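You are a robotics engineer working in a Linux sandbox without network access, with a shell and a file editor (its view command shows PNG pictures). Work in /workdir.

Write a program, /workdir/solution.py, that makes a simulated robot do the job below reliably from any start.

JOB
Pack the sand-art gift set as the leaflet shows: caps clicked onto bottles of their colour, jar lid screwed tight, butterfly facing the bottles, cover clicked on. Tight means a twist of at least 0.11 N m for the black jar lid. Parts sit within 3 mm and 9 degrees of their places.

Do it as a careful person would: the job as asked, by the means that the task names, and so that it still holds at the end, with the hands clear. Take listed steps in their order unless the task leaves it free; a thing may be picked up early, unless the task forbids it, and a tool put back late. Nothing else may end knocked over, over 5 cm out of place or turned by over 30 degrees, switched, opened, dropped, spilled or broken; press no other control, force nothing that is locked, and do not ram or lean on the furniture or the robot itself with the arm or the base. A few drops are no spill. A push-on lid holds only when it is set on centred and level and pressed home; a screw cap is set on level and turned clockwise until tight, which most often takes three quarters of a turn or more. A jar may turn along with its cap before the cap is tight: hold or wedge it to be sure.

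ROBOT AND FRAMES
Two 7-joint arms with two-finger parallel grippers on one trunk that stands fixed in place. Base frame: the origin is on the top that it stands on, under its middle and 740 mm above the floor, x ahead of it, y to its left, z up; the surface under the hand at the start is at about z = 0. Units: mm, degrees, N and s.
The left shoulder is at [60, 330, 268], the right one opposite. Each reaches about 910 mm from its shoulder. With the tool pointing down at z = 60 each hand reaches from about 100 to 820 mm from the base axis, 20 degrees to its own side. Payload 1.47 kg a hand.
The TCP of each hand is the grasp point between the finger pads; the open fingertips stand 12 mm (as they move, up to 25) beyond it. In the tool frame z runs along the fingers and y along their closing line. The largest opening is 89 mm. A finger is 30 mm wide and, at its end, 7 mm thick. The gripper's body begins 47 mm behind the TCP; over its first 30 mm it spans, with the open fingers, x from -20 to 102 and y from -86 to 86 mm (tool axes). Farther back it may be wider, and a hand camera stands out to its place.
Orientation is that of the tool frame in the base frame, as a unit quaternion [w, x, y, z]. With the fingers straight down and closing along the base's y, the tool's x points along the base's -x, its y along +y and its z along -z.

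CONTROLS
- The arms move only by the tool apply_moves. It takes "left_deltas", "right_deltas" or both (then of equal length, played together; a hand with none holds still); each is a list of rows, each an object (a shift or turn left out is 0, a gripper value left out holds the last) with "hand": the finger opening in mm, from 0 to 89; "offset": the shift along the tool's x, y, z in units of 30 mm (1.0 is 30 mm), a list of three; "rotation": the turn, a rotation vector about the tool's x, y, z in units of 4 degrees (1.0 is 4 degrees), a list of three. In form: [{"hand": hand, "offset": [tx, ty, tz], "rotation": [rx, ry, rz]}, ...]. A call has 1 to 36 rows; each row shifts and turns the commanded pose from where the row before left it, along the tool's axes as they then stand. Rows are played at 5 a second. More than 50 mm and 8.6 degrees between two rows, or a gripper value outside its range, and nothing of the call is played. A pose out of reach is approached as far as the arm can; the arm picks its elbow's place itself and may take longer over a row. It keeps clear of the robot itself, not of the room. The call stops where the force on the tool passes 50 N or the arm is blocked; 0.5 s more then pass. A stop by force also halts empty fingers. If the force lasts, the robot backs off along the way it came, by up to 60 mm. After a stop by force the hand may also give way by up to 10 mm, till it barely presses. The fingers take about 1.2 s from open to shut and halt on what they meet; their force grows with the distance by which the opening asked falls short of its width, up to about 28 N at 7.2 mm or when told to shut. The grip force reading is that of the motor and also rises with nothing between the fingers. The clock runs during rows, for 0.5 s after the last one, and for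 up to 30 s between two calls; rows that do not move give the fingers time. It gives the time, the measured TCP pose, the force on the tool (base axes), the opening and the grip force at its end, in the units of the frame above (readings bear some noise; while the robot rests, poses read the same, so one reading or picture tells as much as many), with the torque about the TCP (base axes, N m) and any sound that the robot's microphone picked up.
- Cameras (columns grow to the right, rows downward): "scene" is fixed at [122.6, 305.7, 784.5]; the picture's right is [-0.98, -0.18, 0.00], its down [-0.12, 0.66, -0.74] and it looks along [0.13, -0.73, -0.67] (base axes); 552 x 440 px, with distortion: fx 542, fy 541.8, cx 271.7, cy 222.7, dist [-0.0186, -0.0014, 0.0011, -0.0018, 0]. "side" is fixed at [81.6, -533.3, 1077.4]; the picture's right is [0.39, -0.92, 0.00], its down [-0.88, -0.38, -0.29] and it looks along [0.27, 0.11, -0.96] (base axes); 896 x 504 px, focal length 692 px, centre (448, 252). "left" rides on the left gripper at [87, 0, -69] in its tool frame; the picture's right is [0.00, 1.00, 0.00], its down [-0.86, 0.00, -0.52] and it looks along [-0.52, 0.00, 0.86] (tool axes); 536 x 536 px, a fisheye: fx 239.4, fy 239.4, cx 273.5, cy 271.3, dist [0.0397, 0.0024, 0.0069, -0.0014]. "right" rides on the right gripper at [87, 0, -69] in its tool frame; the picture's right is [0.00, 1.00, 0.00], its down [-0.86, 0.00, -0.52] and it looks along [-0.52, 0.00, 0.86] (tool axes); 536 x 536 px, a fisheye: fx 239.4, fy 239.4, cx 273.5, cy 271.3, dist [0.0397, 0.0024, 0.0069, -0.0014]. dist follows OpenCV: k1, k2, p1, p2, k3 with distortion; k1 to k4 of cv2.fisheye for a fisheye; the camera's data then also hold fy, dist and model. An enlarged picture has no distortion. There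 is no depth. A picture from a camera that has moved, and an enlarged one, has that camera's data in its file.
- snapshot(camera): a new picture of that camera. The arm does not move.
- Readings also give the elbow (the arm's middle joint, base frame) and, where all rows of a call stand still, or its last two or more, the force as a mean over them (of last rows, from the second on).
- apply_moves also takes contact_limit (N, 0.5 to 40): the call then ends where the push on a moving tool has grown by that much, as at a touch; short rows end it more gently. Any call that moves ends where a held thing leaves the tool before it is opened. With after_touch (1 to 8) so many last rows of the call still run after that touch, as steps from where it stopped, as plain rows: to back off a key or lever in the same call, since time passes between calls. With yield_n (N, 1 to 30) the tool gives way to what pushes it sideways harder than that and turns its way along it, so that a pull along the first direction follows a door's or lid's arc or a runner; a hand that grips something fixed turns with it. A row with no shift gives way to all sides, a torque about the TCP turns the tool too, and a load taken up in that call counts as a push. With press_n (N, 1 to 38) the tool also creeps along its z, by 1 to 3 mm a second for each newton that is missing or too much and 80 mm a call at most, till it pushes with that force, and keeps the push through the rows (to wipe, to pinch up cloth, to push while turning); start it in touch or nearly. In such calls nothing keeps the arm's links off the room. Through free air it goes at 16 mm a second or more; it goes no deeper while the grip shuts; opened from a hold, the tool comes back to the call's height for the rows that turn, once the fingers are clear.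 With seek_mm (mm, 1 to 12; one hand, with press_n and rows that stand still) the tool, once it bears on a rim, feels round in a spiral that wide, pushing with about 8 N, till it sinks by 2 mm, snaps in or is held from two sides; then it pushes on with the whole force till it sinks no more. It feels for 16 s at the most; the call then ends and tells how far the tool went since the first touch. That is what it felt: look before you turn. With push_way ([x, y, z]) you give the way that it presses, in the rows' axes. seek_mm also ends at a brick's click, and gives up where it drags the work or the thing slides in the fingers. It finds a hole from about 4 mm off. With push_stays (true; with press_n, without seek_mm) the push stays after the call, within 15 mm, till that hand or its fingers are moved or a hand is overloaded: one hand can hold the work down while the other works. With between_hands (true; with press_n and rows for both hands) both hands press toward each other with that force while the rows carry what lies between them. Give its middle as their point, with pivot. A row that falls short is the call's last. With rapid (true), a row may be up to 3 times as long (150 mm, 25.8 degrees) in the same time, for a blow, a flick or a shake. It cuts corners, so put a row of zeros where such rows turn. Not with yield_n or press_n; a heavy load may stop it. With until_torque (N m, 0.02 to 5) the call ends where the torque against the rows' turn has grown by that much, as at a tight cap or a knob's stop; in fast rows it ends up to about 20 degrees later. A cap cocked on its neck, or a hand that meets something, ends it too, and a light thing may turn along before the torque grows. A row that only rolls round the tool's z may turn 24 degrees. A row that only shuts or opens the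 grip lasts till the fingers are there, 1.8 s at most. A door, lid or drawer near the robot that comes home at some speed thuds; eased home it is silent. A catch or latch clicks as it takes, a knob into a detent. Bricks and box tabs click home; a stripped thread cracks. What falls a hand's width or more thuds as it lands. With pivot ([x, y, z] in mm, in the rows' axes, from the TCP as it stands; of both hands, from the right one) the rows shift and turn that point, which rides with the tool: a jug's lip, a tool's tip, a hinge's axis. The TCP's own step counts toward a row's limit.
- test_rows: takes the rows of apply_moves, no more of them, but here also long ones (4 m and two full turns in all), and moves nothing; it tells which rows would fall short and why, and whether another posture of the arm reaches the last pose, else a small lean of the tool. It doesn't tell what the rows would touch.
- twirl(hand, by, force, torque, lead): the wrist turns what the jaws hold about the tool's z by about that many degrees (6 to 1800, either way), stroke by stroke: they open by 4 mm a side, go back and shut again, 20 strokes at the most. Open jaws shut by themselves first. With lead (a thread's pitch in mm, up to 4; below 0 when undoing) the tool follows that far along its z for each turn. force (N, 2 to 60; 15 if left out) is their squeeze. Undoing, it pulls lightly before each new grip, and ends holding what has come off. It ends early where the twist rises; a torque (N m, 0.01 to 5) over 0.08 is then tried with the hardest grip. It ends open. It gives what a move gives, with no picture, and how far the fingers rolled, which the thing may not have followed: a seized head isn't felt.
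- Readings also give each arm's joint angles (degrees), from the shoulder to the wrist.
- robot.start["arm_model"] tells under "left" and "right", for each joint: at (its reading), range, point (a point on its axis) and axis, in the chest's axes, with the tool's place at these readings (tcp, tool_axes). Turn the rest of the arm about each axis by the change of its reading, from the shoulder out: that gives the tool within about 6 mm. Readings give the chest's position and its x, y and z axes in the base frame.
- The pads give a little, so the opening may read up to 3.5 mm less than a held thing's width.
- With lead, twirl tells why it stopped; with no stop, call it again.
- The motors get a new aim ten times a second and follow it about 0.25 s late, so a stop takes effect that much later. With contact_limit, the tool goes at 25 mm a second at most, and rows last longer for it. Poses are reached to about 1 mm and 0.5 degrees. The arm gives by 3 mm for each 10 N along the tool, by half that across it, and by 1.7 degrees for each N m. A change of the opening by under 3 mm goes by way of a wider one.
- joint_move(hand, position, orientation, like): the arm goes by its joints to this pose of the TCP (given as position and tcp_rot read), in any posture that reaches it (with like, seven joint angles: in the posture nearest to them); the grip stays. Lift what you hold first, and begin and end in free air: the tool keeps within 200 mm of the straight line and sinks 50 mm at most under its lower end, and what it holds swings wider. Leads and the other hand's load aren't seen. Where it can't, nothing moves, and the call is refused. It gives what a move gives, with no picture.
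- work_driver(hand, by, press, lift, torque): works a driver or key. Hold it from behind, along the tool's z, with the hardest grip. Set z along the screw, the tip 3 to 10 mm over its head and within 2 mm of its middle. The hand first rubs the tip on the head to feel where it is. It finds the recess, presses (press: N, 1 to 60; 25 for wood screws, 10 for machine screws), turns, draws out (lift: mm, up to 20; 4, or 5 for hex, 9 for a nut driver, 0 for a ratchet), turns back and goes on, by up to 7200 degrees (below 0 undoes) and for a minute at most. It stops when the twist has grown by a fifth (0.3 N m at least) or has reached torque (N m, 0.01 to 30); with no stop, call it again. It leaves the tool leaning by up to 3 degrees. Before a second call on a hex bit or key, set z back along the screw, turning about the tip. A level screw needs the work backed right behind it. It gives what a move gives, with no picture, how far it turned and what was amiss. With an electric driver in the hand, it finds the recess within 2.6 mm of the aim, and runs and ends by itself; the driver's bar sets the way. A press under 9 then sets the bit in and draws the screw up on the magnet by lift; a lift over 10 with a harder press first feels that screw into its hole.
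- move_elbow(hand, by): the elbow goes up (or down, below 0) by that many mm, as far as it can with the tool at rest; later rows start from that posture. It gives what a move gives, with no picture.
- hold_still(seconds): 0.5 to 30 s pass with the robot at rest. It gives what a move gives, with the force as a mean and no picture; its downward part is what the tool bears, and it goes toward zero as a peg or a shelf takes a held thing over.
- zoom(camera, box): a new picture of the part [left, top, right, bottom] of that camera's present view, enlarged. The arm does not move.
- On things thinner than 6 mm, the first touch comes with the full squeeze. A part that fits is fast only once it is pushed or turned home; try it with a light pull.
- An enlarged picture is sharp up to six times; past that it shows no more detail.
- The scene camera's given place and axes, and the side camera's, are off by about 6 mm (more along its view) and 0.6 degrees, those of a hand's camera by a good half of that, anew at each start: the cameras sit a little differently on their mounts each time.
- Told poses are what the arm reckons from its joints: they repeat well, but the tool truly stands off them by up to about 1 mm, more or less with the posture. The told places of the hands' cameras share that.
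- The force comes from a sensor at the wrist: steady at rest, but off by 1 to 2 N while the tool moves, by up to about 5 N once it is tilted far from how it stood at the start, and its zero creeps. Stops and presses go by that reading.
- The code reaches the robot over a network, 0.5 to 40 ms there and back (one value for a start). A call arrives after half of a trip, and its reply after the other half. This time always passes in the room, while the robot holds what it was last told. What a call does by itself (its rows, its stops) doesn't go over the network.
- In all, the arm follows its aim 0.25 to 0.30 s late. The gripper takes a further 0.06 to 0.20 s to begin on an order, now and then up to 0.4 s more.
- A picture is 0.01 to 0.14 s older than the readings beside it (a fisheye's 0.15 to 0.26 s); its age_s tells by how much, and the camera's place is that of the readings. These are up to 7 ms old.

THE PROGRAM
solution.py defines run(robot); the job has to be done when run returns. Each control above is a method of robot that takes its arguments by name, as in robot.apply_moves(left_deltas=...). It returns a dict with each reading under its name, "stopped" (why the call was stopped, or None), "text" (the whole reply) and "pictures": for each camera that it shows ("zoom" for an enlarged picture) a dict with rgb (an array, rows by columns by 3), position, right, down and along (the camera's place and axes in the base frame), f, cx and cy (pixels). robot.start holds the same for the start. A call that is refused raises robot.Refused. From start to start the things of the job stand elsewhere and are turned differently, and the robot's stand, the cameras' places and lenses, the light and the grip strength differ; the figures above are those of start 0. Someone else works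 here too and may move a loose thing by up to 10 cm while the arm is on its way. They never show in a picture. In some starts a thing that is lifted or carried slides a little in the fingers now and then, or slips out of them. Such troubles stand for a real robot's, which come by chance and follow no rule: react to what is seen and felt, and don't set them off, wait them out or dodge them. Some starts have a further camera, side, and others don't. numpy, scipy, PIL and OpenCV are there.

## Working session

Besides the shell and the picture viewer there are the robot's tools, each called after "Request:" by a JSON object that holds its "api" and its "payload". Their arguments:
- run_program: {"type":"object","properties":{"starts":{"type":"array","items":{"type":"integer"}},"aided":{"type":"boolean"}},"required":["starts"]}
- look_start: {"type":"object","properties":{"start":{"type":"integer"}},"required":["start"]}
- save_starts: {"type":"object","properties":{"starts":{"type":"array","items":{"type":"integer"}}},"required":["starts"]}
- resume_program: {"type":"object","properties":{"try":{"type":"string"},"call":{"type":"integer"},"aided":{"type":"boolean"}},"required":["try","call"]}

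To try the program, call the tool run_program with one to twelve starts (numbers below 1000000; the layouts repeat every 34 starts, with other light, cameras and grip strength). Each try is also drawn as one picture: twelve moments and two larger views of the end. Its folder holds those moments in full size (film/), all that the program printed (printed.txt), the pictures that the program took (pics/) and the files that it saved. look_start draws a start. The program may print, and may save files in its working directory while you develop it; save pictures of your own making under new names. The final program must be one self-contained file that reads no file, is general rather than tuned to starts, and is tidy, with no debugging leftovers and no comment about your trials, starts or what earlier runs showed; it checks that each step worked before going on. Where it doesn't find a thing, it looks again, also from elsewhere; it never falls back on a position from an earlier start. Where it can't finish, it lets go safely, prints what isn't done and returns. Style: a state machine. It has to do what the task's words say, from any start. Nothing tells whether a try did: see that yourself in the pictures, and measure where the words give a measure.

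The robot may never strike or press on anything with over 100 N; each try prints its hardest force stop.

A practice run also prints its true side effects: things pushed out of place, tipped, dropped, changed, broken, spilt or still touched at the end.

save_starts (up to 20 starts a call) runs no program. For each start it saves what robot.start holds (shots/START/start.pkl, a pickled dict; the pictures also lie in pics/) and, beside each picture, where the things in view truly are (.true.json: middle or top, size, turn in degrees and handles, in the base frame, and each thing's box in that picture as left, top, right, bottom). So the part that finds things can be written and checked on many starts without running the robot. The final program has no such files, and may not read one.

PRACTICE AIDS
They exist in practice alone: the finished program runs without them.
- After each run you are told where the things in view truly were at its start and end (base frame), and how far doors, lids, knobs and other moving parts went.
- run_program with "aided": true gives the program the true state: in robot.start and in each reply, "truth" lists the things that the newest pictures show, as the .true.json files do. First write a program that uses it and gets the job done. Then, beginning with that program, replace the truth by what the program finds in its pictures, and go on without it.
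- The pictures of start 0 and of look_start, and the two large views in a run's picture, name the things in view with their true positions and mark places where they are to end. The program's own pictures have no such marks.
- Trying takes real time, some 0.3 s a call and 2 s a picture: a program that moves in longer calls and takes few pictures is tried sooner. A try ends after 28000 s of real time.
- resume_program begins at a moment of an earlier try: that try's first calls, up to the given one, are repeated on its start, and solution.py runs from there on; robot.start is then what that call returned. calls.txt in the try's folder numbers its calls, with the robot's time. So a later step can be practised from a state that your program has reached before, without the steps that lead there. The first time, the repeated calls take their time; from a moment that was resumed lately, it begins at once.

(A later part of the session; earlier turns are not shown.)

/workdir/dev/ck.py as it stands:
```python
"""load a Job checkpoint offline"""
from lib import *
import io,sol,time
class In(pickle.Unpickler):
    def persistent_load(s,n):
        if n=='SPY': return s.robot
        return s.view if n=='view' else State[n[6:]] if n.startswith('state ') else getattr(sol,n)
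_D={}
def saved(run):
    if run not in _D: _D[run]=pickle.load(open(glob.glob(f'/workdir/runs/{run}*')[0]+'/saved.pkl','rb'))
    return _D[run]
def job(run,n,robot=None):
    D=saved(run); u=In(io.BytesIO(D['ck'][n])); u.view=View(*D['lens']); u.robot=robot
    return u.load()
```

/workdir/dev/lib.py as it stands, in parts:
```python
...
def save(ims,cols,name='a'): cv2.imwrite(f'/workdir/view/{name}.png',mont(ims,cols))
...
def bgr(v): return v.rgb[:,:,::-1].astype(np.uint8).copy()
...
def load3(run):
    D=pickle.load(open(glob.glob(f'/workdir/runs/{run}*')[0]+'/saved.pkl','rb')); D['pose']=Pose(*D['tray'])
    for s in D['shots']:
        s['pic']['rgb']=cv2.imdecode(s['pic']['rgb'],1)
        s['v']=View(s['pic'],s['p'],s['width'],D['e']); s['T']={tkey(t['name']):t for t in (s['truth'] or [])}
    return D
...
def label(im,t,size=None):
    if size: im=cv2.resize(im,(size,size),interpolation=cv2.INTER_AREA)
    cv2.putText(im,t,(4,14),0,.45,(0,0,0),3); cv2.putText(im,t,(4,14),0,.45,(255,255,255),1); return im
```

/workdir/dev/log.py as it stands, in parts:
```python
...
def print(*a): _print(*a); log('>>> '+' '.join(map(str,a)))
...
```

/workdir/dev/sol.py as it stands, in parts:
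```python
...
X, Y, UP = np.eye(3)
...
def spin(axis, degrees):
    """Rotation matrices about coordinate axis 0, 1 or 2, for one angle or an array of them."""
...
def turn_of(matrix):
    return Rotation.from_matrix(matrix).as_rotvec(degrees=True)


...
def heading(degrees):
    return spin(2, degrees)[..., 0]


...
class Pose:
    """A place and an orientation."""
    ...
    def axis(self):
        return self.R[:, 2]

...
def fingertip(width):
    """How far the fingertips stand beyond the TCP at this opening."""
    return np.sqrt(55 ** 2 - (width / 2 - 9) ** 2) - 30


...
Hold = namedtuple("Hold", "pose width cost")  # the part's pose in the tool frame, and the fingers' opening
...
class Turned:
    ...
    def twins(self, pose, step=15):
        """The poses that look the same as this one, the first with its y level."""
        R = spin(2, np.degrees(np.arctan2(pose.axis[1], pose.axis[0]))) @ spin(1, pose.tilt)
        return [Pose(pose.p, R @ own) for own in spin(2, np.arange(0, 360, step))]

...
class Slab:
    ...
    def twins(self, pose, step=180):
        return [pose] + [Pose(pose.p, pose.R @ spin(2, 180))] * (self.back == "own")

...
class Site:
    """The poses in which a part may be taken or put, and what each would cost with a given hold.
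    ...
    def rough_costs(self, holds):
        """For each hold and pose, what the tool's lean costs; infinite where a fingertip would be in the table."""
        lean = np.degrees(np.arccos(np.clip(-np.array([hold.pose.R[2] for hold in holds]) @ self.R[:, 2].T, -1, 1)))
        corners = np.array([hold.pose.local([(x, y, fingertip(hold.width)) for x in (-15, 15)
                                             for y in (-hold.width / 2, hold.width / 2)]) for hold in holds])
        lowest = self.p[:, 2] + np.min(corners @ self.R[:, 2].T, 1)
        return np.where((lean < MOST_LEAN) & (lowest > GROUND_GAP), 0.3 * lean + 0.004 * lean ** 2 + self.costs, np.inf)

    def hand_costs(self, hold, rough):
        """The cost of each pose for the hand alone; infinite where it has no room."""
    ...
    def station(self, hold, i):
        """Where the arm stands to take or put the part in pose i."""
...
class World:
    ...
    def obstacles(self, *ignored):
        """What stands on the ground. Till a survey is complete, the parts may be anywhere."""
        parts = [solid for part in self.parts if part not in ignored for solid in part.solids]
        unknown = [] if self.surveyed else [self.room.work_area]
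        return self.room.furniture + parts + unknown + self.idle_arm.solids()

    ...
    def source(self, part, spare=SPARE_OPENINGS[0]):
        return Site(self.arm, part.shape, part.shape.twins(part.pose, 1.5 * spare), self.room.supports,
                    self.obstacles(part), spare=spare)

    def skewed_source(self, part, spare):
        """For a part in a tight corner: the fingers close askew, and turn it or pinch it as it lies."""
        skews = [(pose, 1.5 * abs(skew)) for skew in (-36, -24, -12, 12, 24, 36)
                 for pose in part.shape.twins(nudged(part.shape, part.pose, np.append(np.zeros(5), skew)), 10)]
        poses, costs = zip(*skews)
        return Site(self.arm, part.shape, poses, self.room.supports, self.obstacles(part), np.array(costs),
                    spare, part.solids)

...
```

View /workdir/view/a.png

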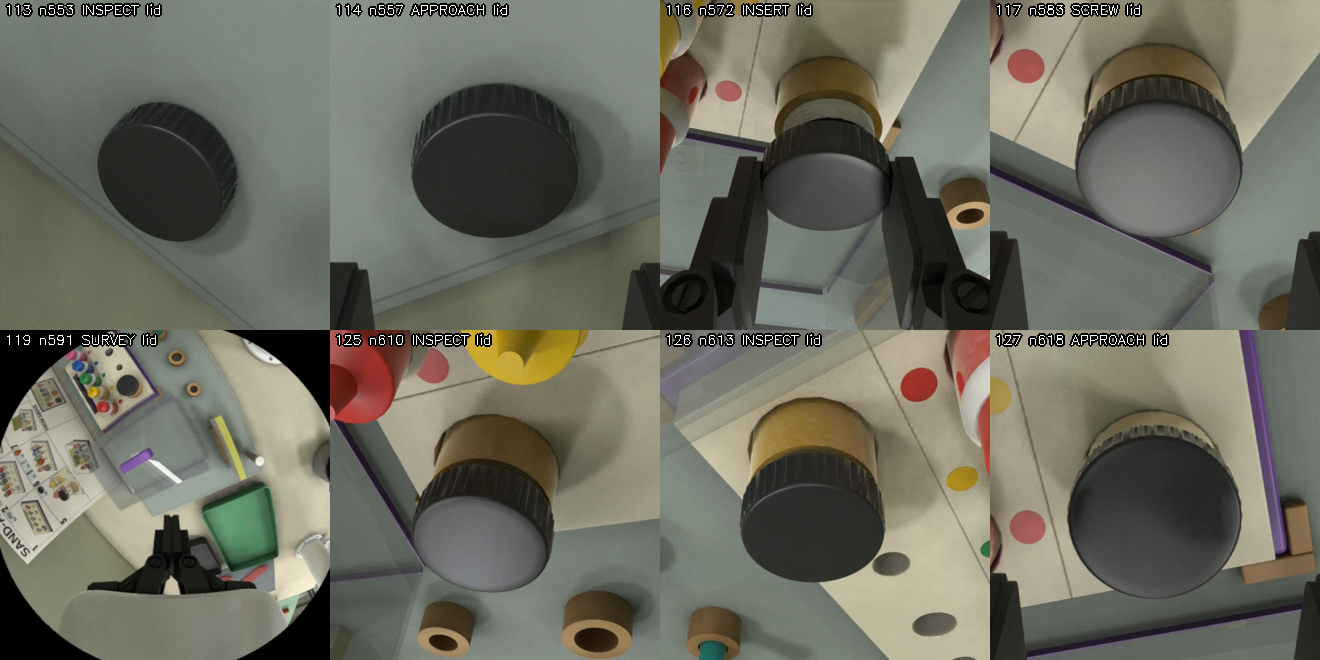

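```bash
cd /workdir/dev; python3 - <<'E'
from ck import *
ims=[]
for run,name in (('033_start147','blue cap'),('033_start168','yellow bottle')):
    D=load3(run); idx=[i for i,s in enumerate(D['shots']) if s['tag']=='INSPECT '+name]
    for i in idx[-4:-1]: ims.append(label(bgr(D['shots'][i]['v']),f'{run} {i}',400))
    ns=sorted(saved(run)['ck']); 
    for n in ns:
        J=job(run,n)
        if J.state.name=='PLAN' and J.part.name==name: break
    p=J.part; T=J.world.room.tray
    print(run,n,p.name,p.pose.p-T.p,p.pose.axis,T.p,turn_of(T.R))
    for o in J.parts:
        if o.pose and np.linalg.norm(o.middle-p.middle)<200: print('  ',o.name,(o.middle-T.p).round(),o.pose.axis.round(2))
save(ims,3)
E
```

```text
033_start147 627 blue cap [-231.5  -327.52   11.1 ] [ 0.91  0.42 -0.  ] [ 416.31 -212.61   -0.69] [ 0.    0.   -0.05]
   blue cap [-220. -322.   11.] [ 0.91  0.42 -0.  ]
   pink cap [-110. -163.   25.] [-0.02 -0.04  1.  ]
   jar [-234. -129.   21.] [0. 0. 1.]
   lid [-216. -199.    6.] [ 0. -0. -1.]
033_start168 323 yellow bottle [ 102.45 -313.74   13.89] [0.99 0.12 0.  ] [ 415.66 -212.92   -0.3 ] [ 0.    0.   -0.03]
   yellow bottle [ 129. -311.   14.] [0.99 0.12 0.  ]
   green bottle [ -62. -285.   39.] [0. 0. 1.]
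   jar [  -4. -270.   33.] [0. 0. 1.]
```

View /workdir/view/a.png

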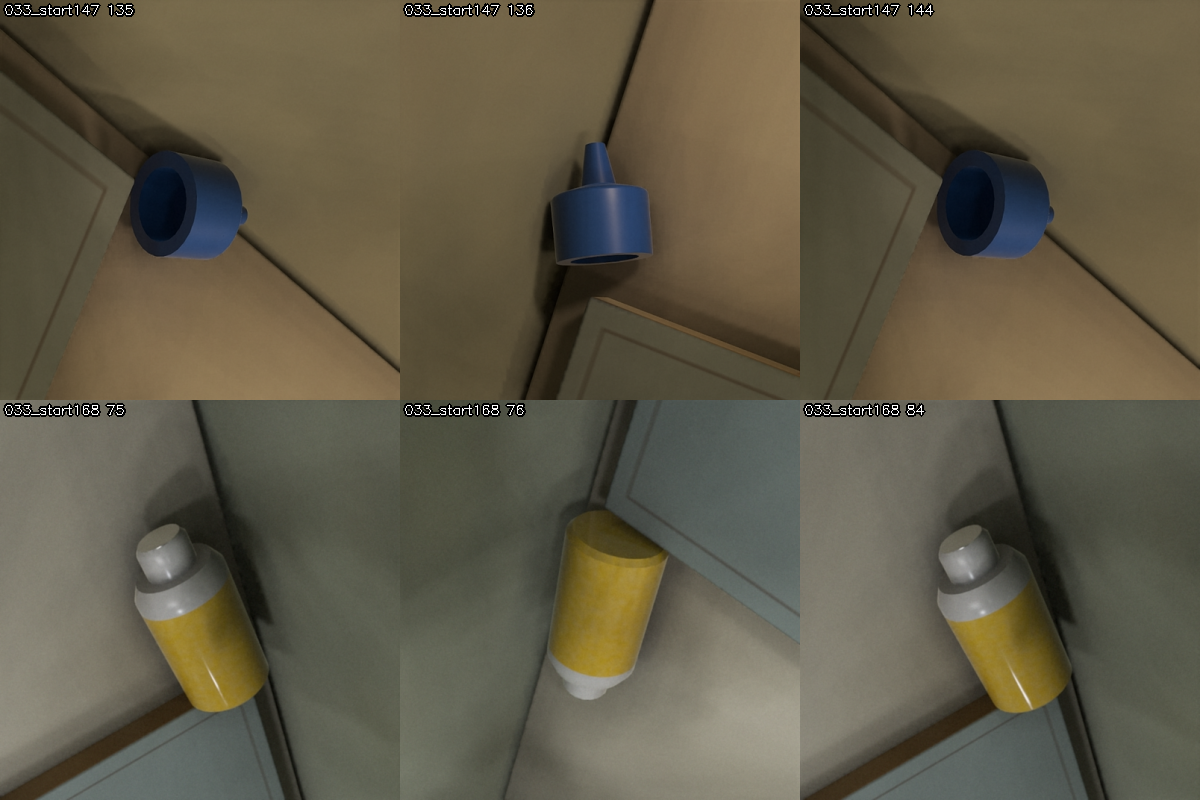

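View /workdir/runs/033_start168/film/00_0s.png

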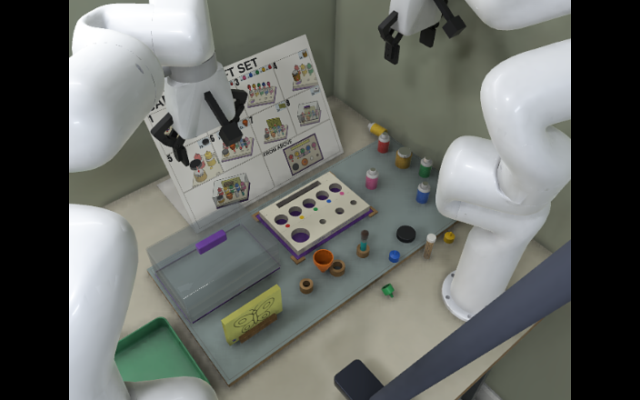

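```bash
cd /workdir/dev; cat > r1.py <<'E'
from ck import *
import sol
for run,name in (('033_start147','blue cap'),('033_start168','yellow bottle')):
    ns=sorted(saved(run)['ck']); Js=[]
    for n in ns:
        J=job(run,n)
        if J.state.name=='PLAN' and J.part.name==name: Js.append((n,J)); print(n,(J.part.pose.p-J.world.room.tray.p),J.part.pose.axis)
    n,J=Js[-2]; W=J.world; p=J.part
    for nm,src in (('plain10',W.source(p,10)),('plain5',W.source(p,5)),('skew7',W.skewed_source(p,7)),('skew13',W.skewed_source(p,13))):
        H=p.shape.holds; R=src.rough_costs(H); ok=[]
        for k,h in enumerate(H):
            if np.isfinite(R[k]).any():
                c=src.hand_costs(h,R[k])
                if np.isfinite(c).any(): ok.append((h.cost+c.min(),k,int(np.argmin(c))))
        ok.sort(); print(run,nm,len(H),'hand-feasible',len(ok))
        for c,k,i in ok[:6]:
            s=src.station(H[k],i); print('   ',round(c),H[k].width,'axis',s.tool.axis.round(2),'x',s.tool.R[:,0].round(2),'lift',s.lift,'cost',s.cost)
E
time python3 r1.py
```

```text
Traceback (most recent call last):
  File "/workdir/dev/r1.py", line 8, in <module>
    n,J=Js[-2]; W=J.world; p=J.part
        ~~^^^^
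IndexError: list index out of range

real	0m0.487s
user	0m0.614s
sys	0m0.059s
```

```bash
cd /workdir/dev; sed -i "s/if J.state.name=='PLAN' and J.part.name==name/if J.state.name in('PLAN','RECOVER') and J.part.name==name and J.part.exact/" r1.py; time python3 r1.py
```

```text
404 [-219.57 -322.22   10.98] [-0.91 -0.42 -0.  ]
436 [-219.41 -322.03   10.98] [-0.91 -0.42 -0.  ]
469 [-219.22 -321.57   11.12] [-0.91 -0.42 -0.  ]
500 [-219.32 -321.95   11.08] [-0.91 -0.41 -0.  ]
531 [-219.63 -322.13   11.1 ] [-0.91 -0.42 -0.  ]
562 [-219.63 -322.3    11.11] [-0.9  -0.43 -0.  ]
595 [-219.22 -321.78   11.17] [-0.91 -0.41 -0.  ]
033_start147 plain10 6183 hand-feasible 0
033_start147 plain5 6183 hand-feasible 0
033_start147 skew7 6183 hand-feasible 0
033_start147 skew13 6183 hand-feasible 0
127 [ 102.49 -313.78   13.87] [0.99 0.12 0.  ]
161 [ 102.57 -313.79   13.92] [0.99 0.12 0.  ]
192 [ 102.48 -313.72   13.82] [0.99 0.12 0.  ]
224 [ 102.39 -313.71   13.9 ] [ 0.99  0.12 -0.  ]
257 [ 102.59 -313.93   13.95] [0.99 0.12 0.  ]
290 [ 102.61 -313.62   13.76] [0.99 0.12 0.  ]
033_start168 plain10 3960 hand-feasible 0
033_start168 plain5 3960 hand-feasible 0
033_start168 skew7 3960 hand-feasible 0
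033_start168 skew13 3960 hand-feasible 0
real	0m5.646s
user	0m6.314s
sys	0m0.127s
```

```bash
cd /workdir/dev; cat > r2.py <<'E'
from ck import *
import sol
def pinches(self):
    steps = np.concatenate([np.linspace(i, i + 1, int(d / 1.5) + 2)[:-1] for i, d in enumerate(np.hypot(np.diff(self.z), np.diff(self.r)))])
    z, r = (np.interp(steps, np.arange(len(self.z)), a) for a in (self.z, self.r))
    surface = (r[:, None, None] * heading(np.arange(0, 360, 7.5)) + z[:, None, None] * UP).reshape(-1, 3) - self.middle
    found=[]
    for skew, pitch in product(range(-90, 91, 10), range(0, 360, 15)):
        R = spin(1, pitch) @ spin(0, skew)
        x, y, z = (surface @ R.T).T
        for across, tip in product(np.arange(x.min() - 9, x.max() + 9, 4), np.arange(z.min()+4, min(z.max(), z.min()+26), 2)):
            inset = np.minimum(15 - np.abs(x - across), tip - z)
            near, deep = inset > -1, inset > 1.5
            if deep.sum()<10: continue
            low, high = y[near].min(), y[near].max()
            a, b = deep & (y < low + 0.9), deep & (y > high - 0.9)
            if a.any() and b.any() and high-low>10:
                a, b = x[a] + 1j * z[a], x[b] + 1j * z[b]
                slant = np.degrees(np.arctan2(np.abs(a[:, None] - b).min(), high - low))
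                if slant < 22:
                    width = high - low
                    middle = np.array([-across, -(low + high) / 2, fingertip(width) - tip])
                    found.append(Hold(Pose(middle, R) @ Pose(-self.middle), width, 2*slant + 4*max(7-inset.max(),0)))
    return found
if __name__=='__main__':
  for run,name in (('033_start147','blue cap'),('033_start168','yellow bottle')):
    ns=sorted(saved(run)['ck']); Js=[]
    for n in ns:
        J=job(run,n)
        if J.state.name in('PLAN','RECOVER') and J.part.name==name and J.part.exact: Js.append((n,J))
    n,J=Js[-2]; W=J.world; p=J.part
    t=time.time(); H=pinches(p.shape); H=[h._replace(width=round(h.width)) for h in H]; print(len(H),time.time()-t)
    for spare in (5,8):
        t=time.time()
        src=Site(W.arm,p.shape,p.shape.twins(p.pose,10),W.room.supports,W.obstacles(p),0,spare,p.solids)
        R=src.rough_costs(H); ok=[]
        for k,h in enumerate(H):
            if np.isfinite(R[k]).any():
                c=src.hand_costs(h,R[k])
                if np.isfinite(c).any(): ok.append((h.cost+c.min(),k,int(np.argmin(c))))
        ok.sort(); print(run,spare,'hand-feasible',len(ok),time.time()-t)
        for c,k,i in ok[:8]:
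            s=src.station(H[k],i); print('   ',round(c),round(H[k].cost),H[k].width,'axis',s.tool.axis.round(2),'y',s.tool.R[:,1].round(2),'lift',s.lift,'cost',s.cost)
E
time python3 r2.py
```

```text
23258 1.7610719203948975
033_start147 5 hand-feasible 31 4.848159074783325
    25 7 16 axis [-0.04 -0.31 -0.95] y [ 0.89  0.42 -0.17] lift 40.0 cost 355.29635786796933
    25 14 16 axis [ 0.15 -0.31 -0.94] y [0.99 0.11 0.12] lift 40.0 cost 343.205937796566
    25 11 16 axis [ 0.15 -0.31 -0.94] y [0.96 0.27 0.06] lift 40.0 cost 341.57380700693795
    25 6 16 axis [ 0.06 -0.43 -0.9 ] y [ 0.96  0.27 -0.06] lift 40.0 cost 385.2474112222037
    27 8 16 axis [ 0.06 -0.34 -0.94] y [ 0.96  0.27 -0.03] lift 40.0 cost 381.4425507271745
    28 16 15 axis [ 0.15 -0.31 -0.94] y [0.96 0.27 0.06] lift 40.0 cost 341.6427794223597
    29 4 16 axis [ 0.01 -0.36 -0.93] y [ 0.95  0.3  -0.11] lift 40.0 cost 381.172398309188
    30 2 16 axis [ 0.02 -0.45 -0.9 ] y [ 0.94  0.32 -0.13] lift 40.0 cost 378.34689857607907
033_start147 8 hand-feasible 145 4.182706117630005
    20 9 15 axis [ 0.14 -0.4  -0.91] y [0.96 0.27 0.03] lift 40.0 cost inf
    21 13 15 axis [ 0.06 -0.34 -0.94] y [ 0.96  0.27 -0.03] lift 40.0 cost 387.22272142854615
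    24 16 15 axis [ 0.15 -0.31 -0.94] y [0.96 0.27 0.06] lift 40.0 cost 341.6427794223597
    24 14 16 axis [ 0.15 -0.31 -0.94] y [0.99 0.11 0.12] lift 40.0 cost 343.205937796566
    24 13 15 axis [ 0.01 -0.36 -0.93] y [ 0.95  0.3  -0.11] lift 40.0 cost 386.8918626678647
    24 17 15 axis [ 0.06 -0.34 -0.94] y [ 0.96  0.27 -0.03] lift 40.0 cost 382.36642344144576
    25 11 16 axis [ 0.15 -0.31 -0.94] y [0.96 0.27 0.06] lift 40.0 cost 341.57380700693795
    25 6 16 axis [ 0.06 -0.43 -0.9 ] y [ 0.96  0.27 -0.06] lift 40.0 cost 385.2474112222037
15737 2.4992237091064453
033_start168 5 hand-feasible 591 4.751396417617798
    7 0 55 axis [-0.09 -0.28 -0.96] y [ 0.97  0.2  -0.15] lift 40.0 cost 62.81690503188795
    7 1 55 axis [-0.09 -0.28 -0.96] y [ 0.97  0.2  -0.15] lift 40.0 cost 66.26548276850201
    7 0 55 axis [-0.14 -0.28 -0.95] y [ 0.98  0.12 -0.17] lift 40.0 cost 49.72460852844705
    7 0 55 axis [-0.14 -0.28 -0.95] y [ 0.98  0.12 -0.17] lift 40.0 cost 48.71340369600043
    7 1 55 axis [-0.09 -0.28 -0.96] y [ 0.97  0.2  -0.15] lift 40.0 cost 58.303203918172215
    7 0 55 axis [-0.09 -0.28 -0.96] y [ 0.97  0.2  -0.15] lift 40.0 cost 57.15587333436298
    7 1 55 axis [-0.15 -0.19 -0.97] y [ 0.98  0.09 -0.17] lift 40.0 cost 39.70647849929749
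    7 1 55 axis [-0.14 -0.28 -0.95] y [ 0.98  0.12 -0.17] lift 40.0 cost 48.489733225423436
033_start168 8 hand-feasible 561 4.718197584152222
    6 0 55 axis [-0.09 -0.28 -0.96] y [ 0.97  0.2  -0.15] lift 40.0 cost 57.15587333436298
    7 0 55 axis [-0.09 -0.28 -0.96] y [ 0.97  0.2  -0.15] lift 40.0 cost 62.81690503188795
    7 1 55 axis [-0.09 -0.28 -0.96] y [ 0.97  0.2  -0.15] lift 40.0 cost 58.303203918172215
    7 1 55 axis [-0.09 -0.28 -0.96] y [ 0.97  0.2  -0.15] lift 40.0 cost 66.26548276850201
    7 0 55 axis [-0.14 -0.28 -0.95] y [ 0.98  0.12 -0.17] lift 40.0 cost 49.72460852844705
    7 0 55 axis [-0.14 -0.28 -0.95] y [ 0.98  0.12 -0.17] lift 40.0 cost 48.71340369600043
    7 1 55 axis [-0.15 -0.19 -0.97] y [ 0.98  0.09 -0.17] lift 40.0 cost 39.70647849929749
    7 1 55 axis [-0.14 -0.28 -0.95] y [ 0.98  0.12 -0.17] lift 40.0 cost 49.92704933829113
real	0m23.804s
user	0m24.026s
sys	0m0.196s
```

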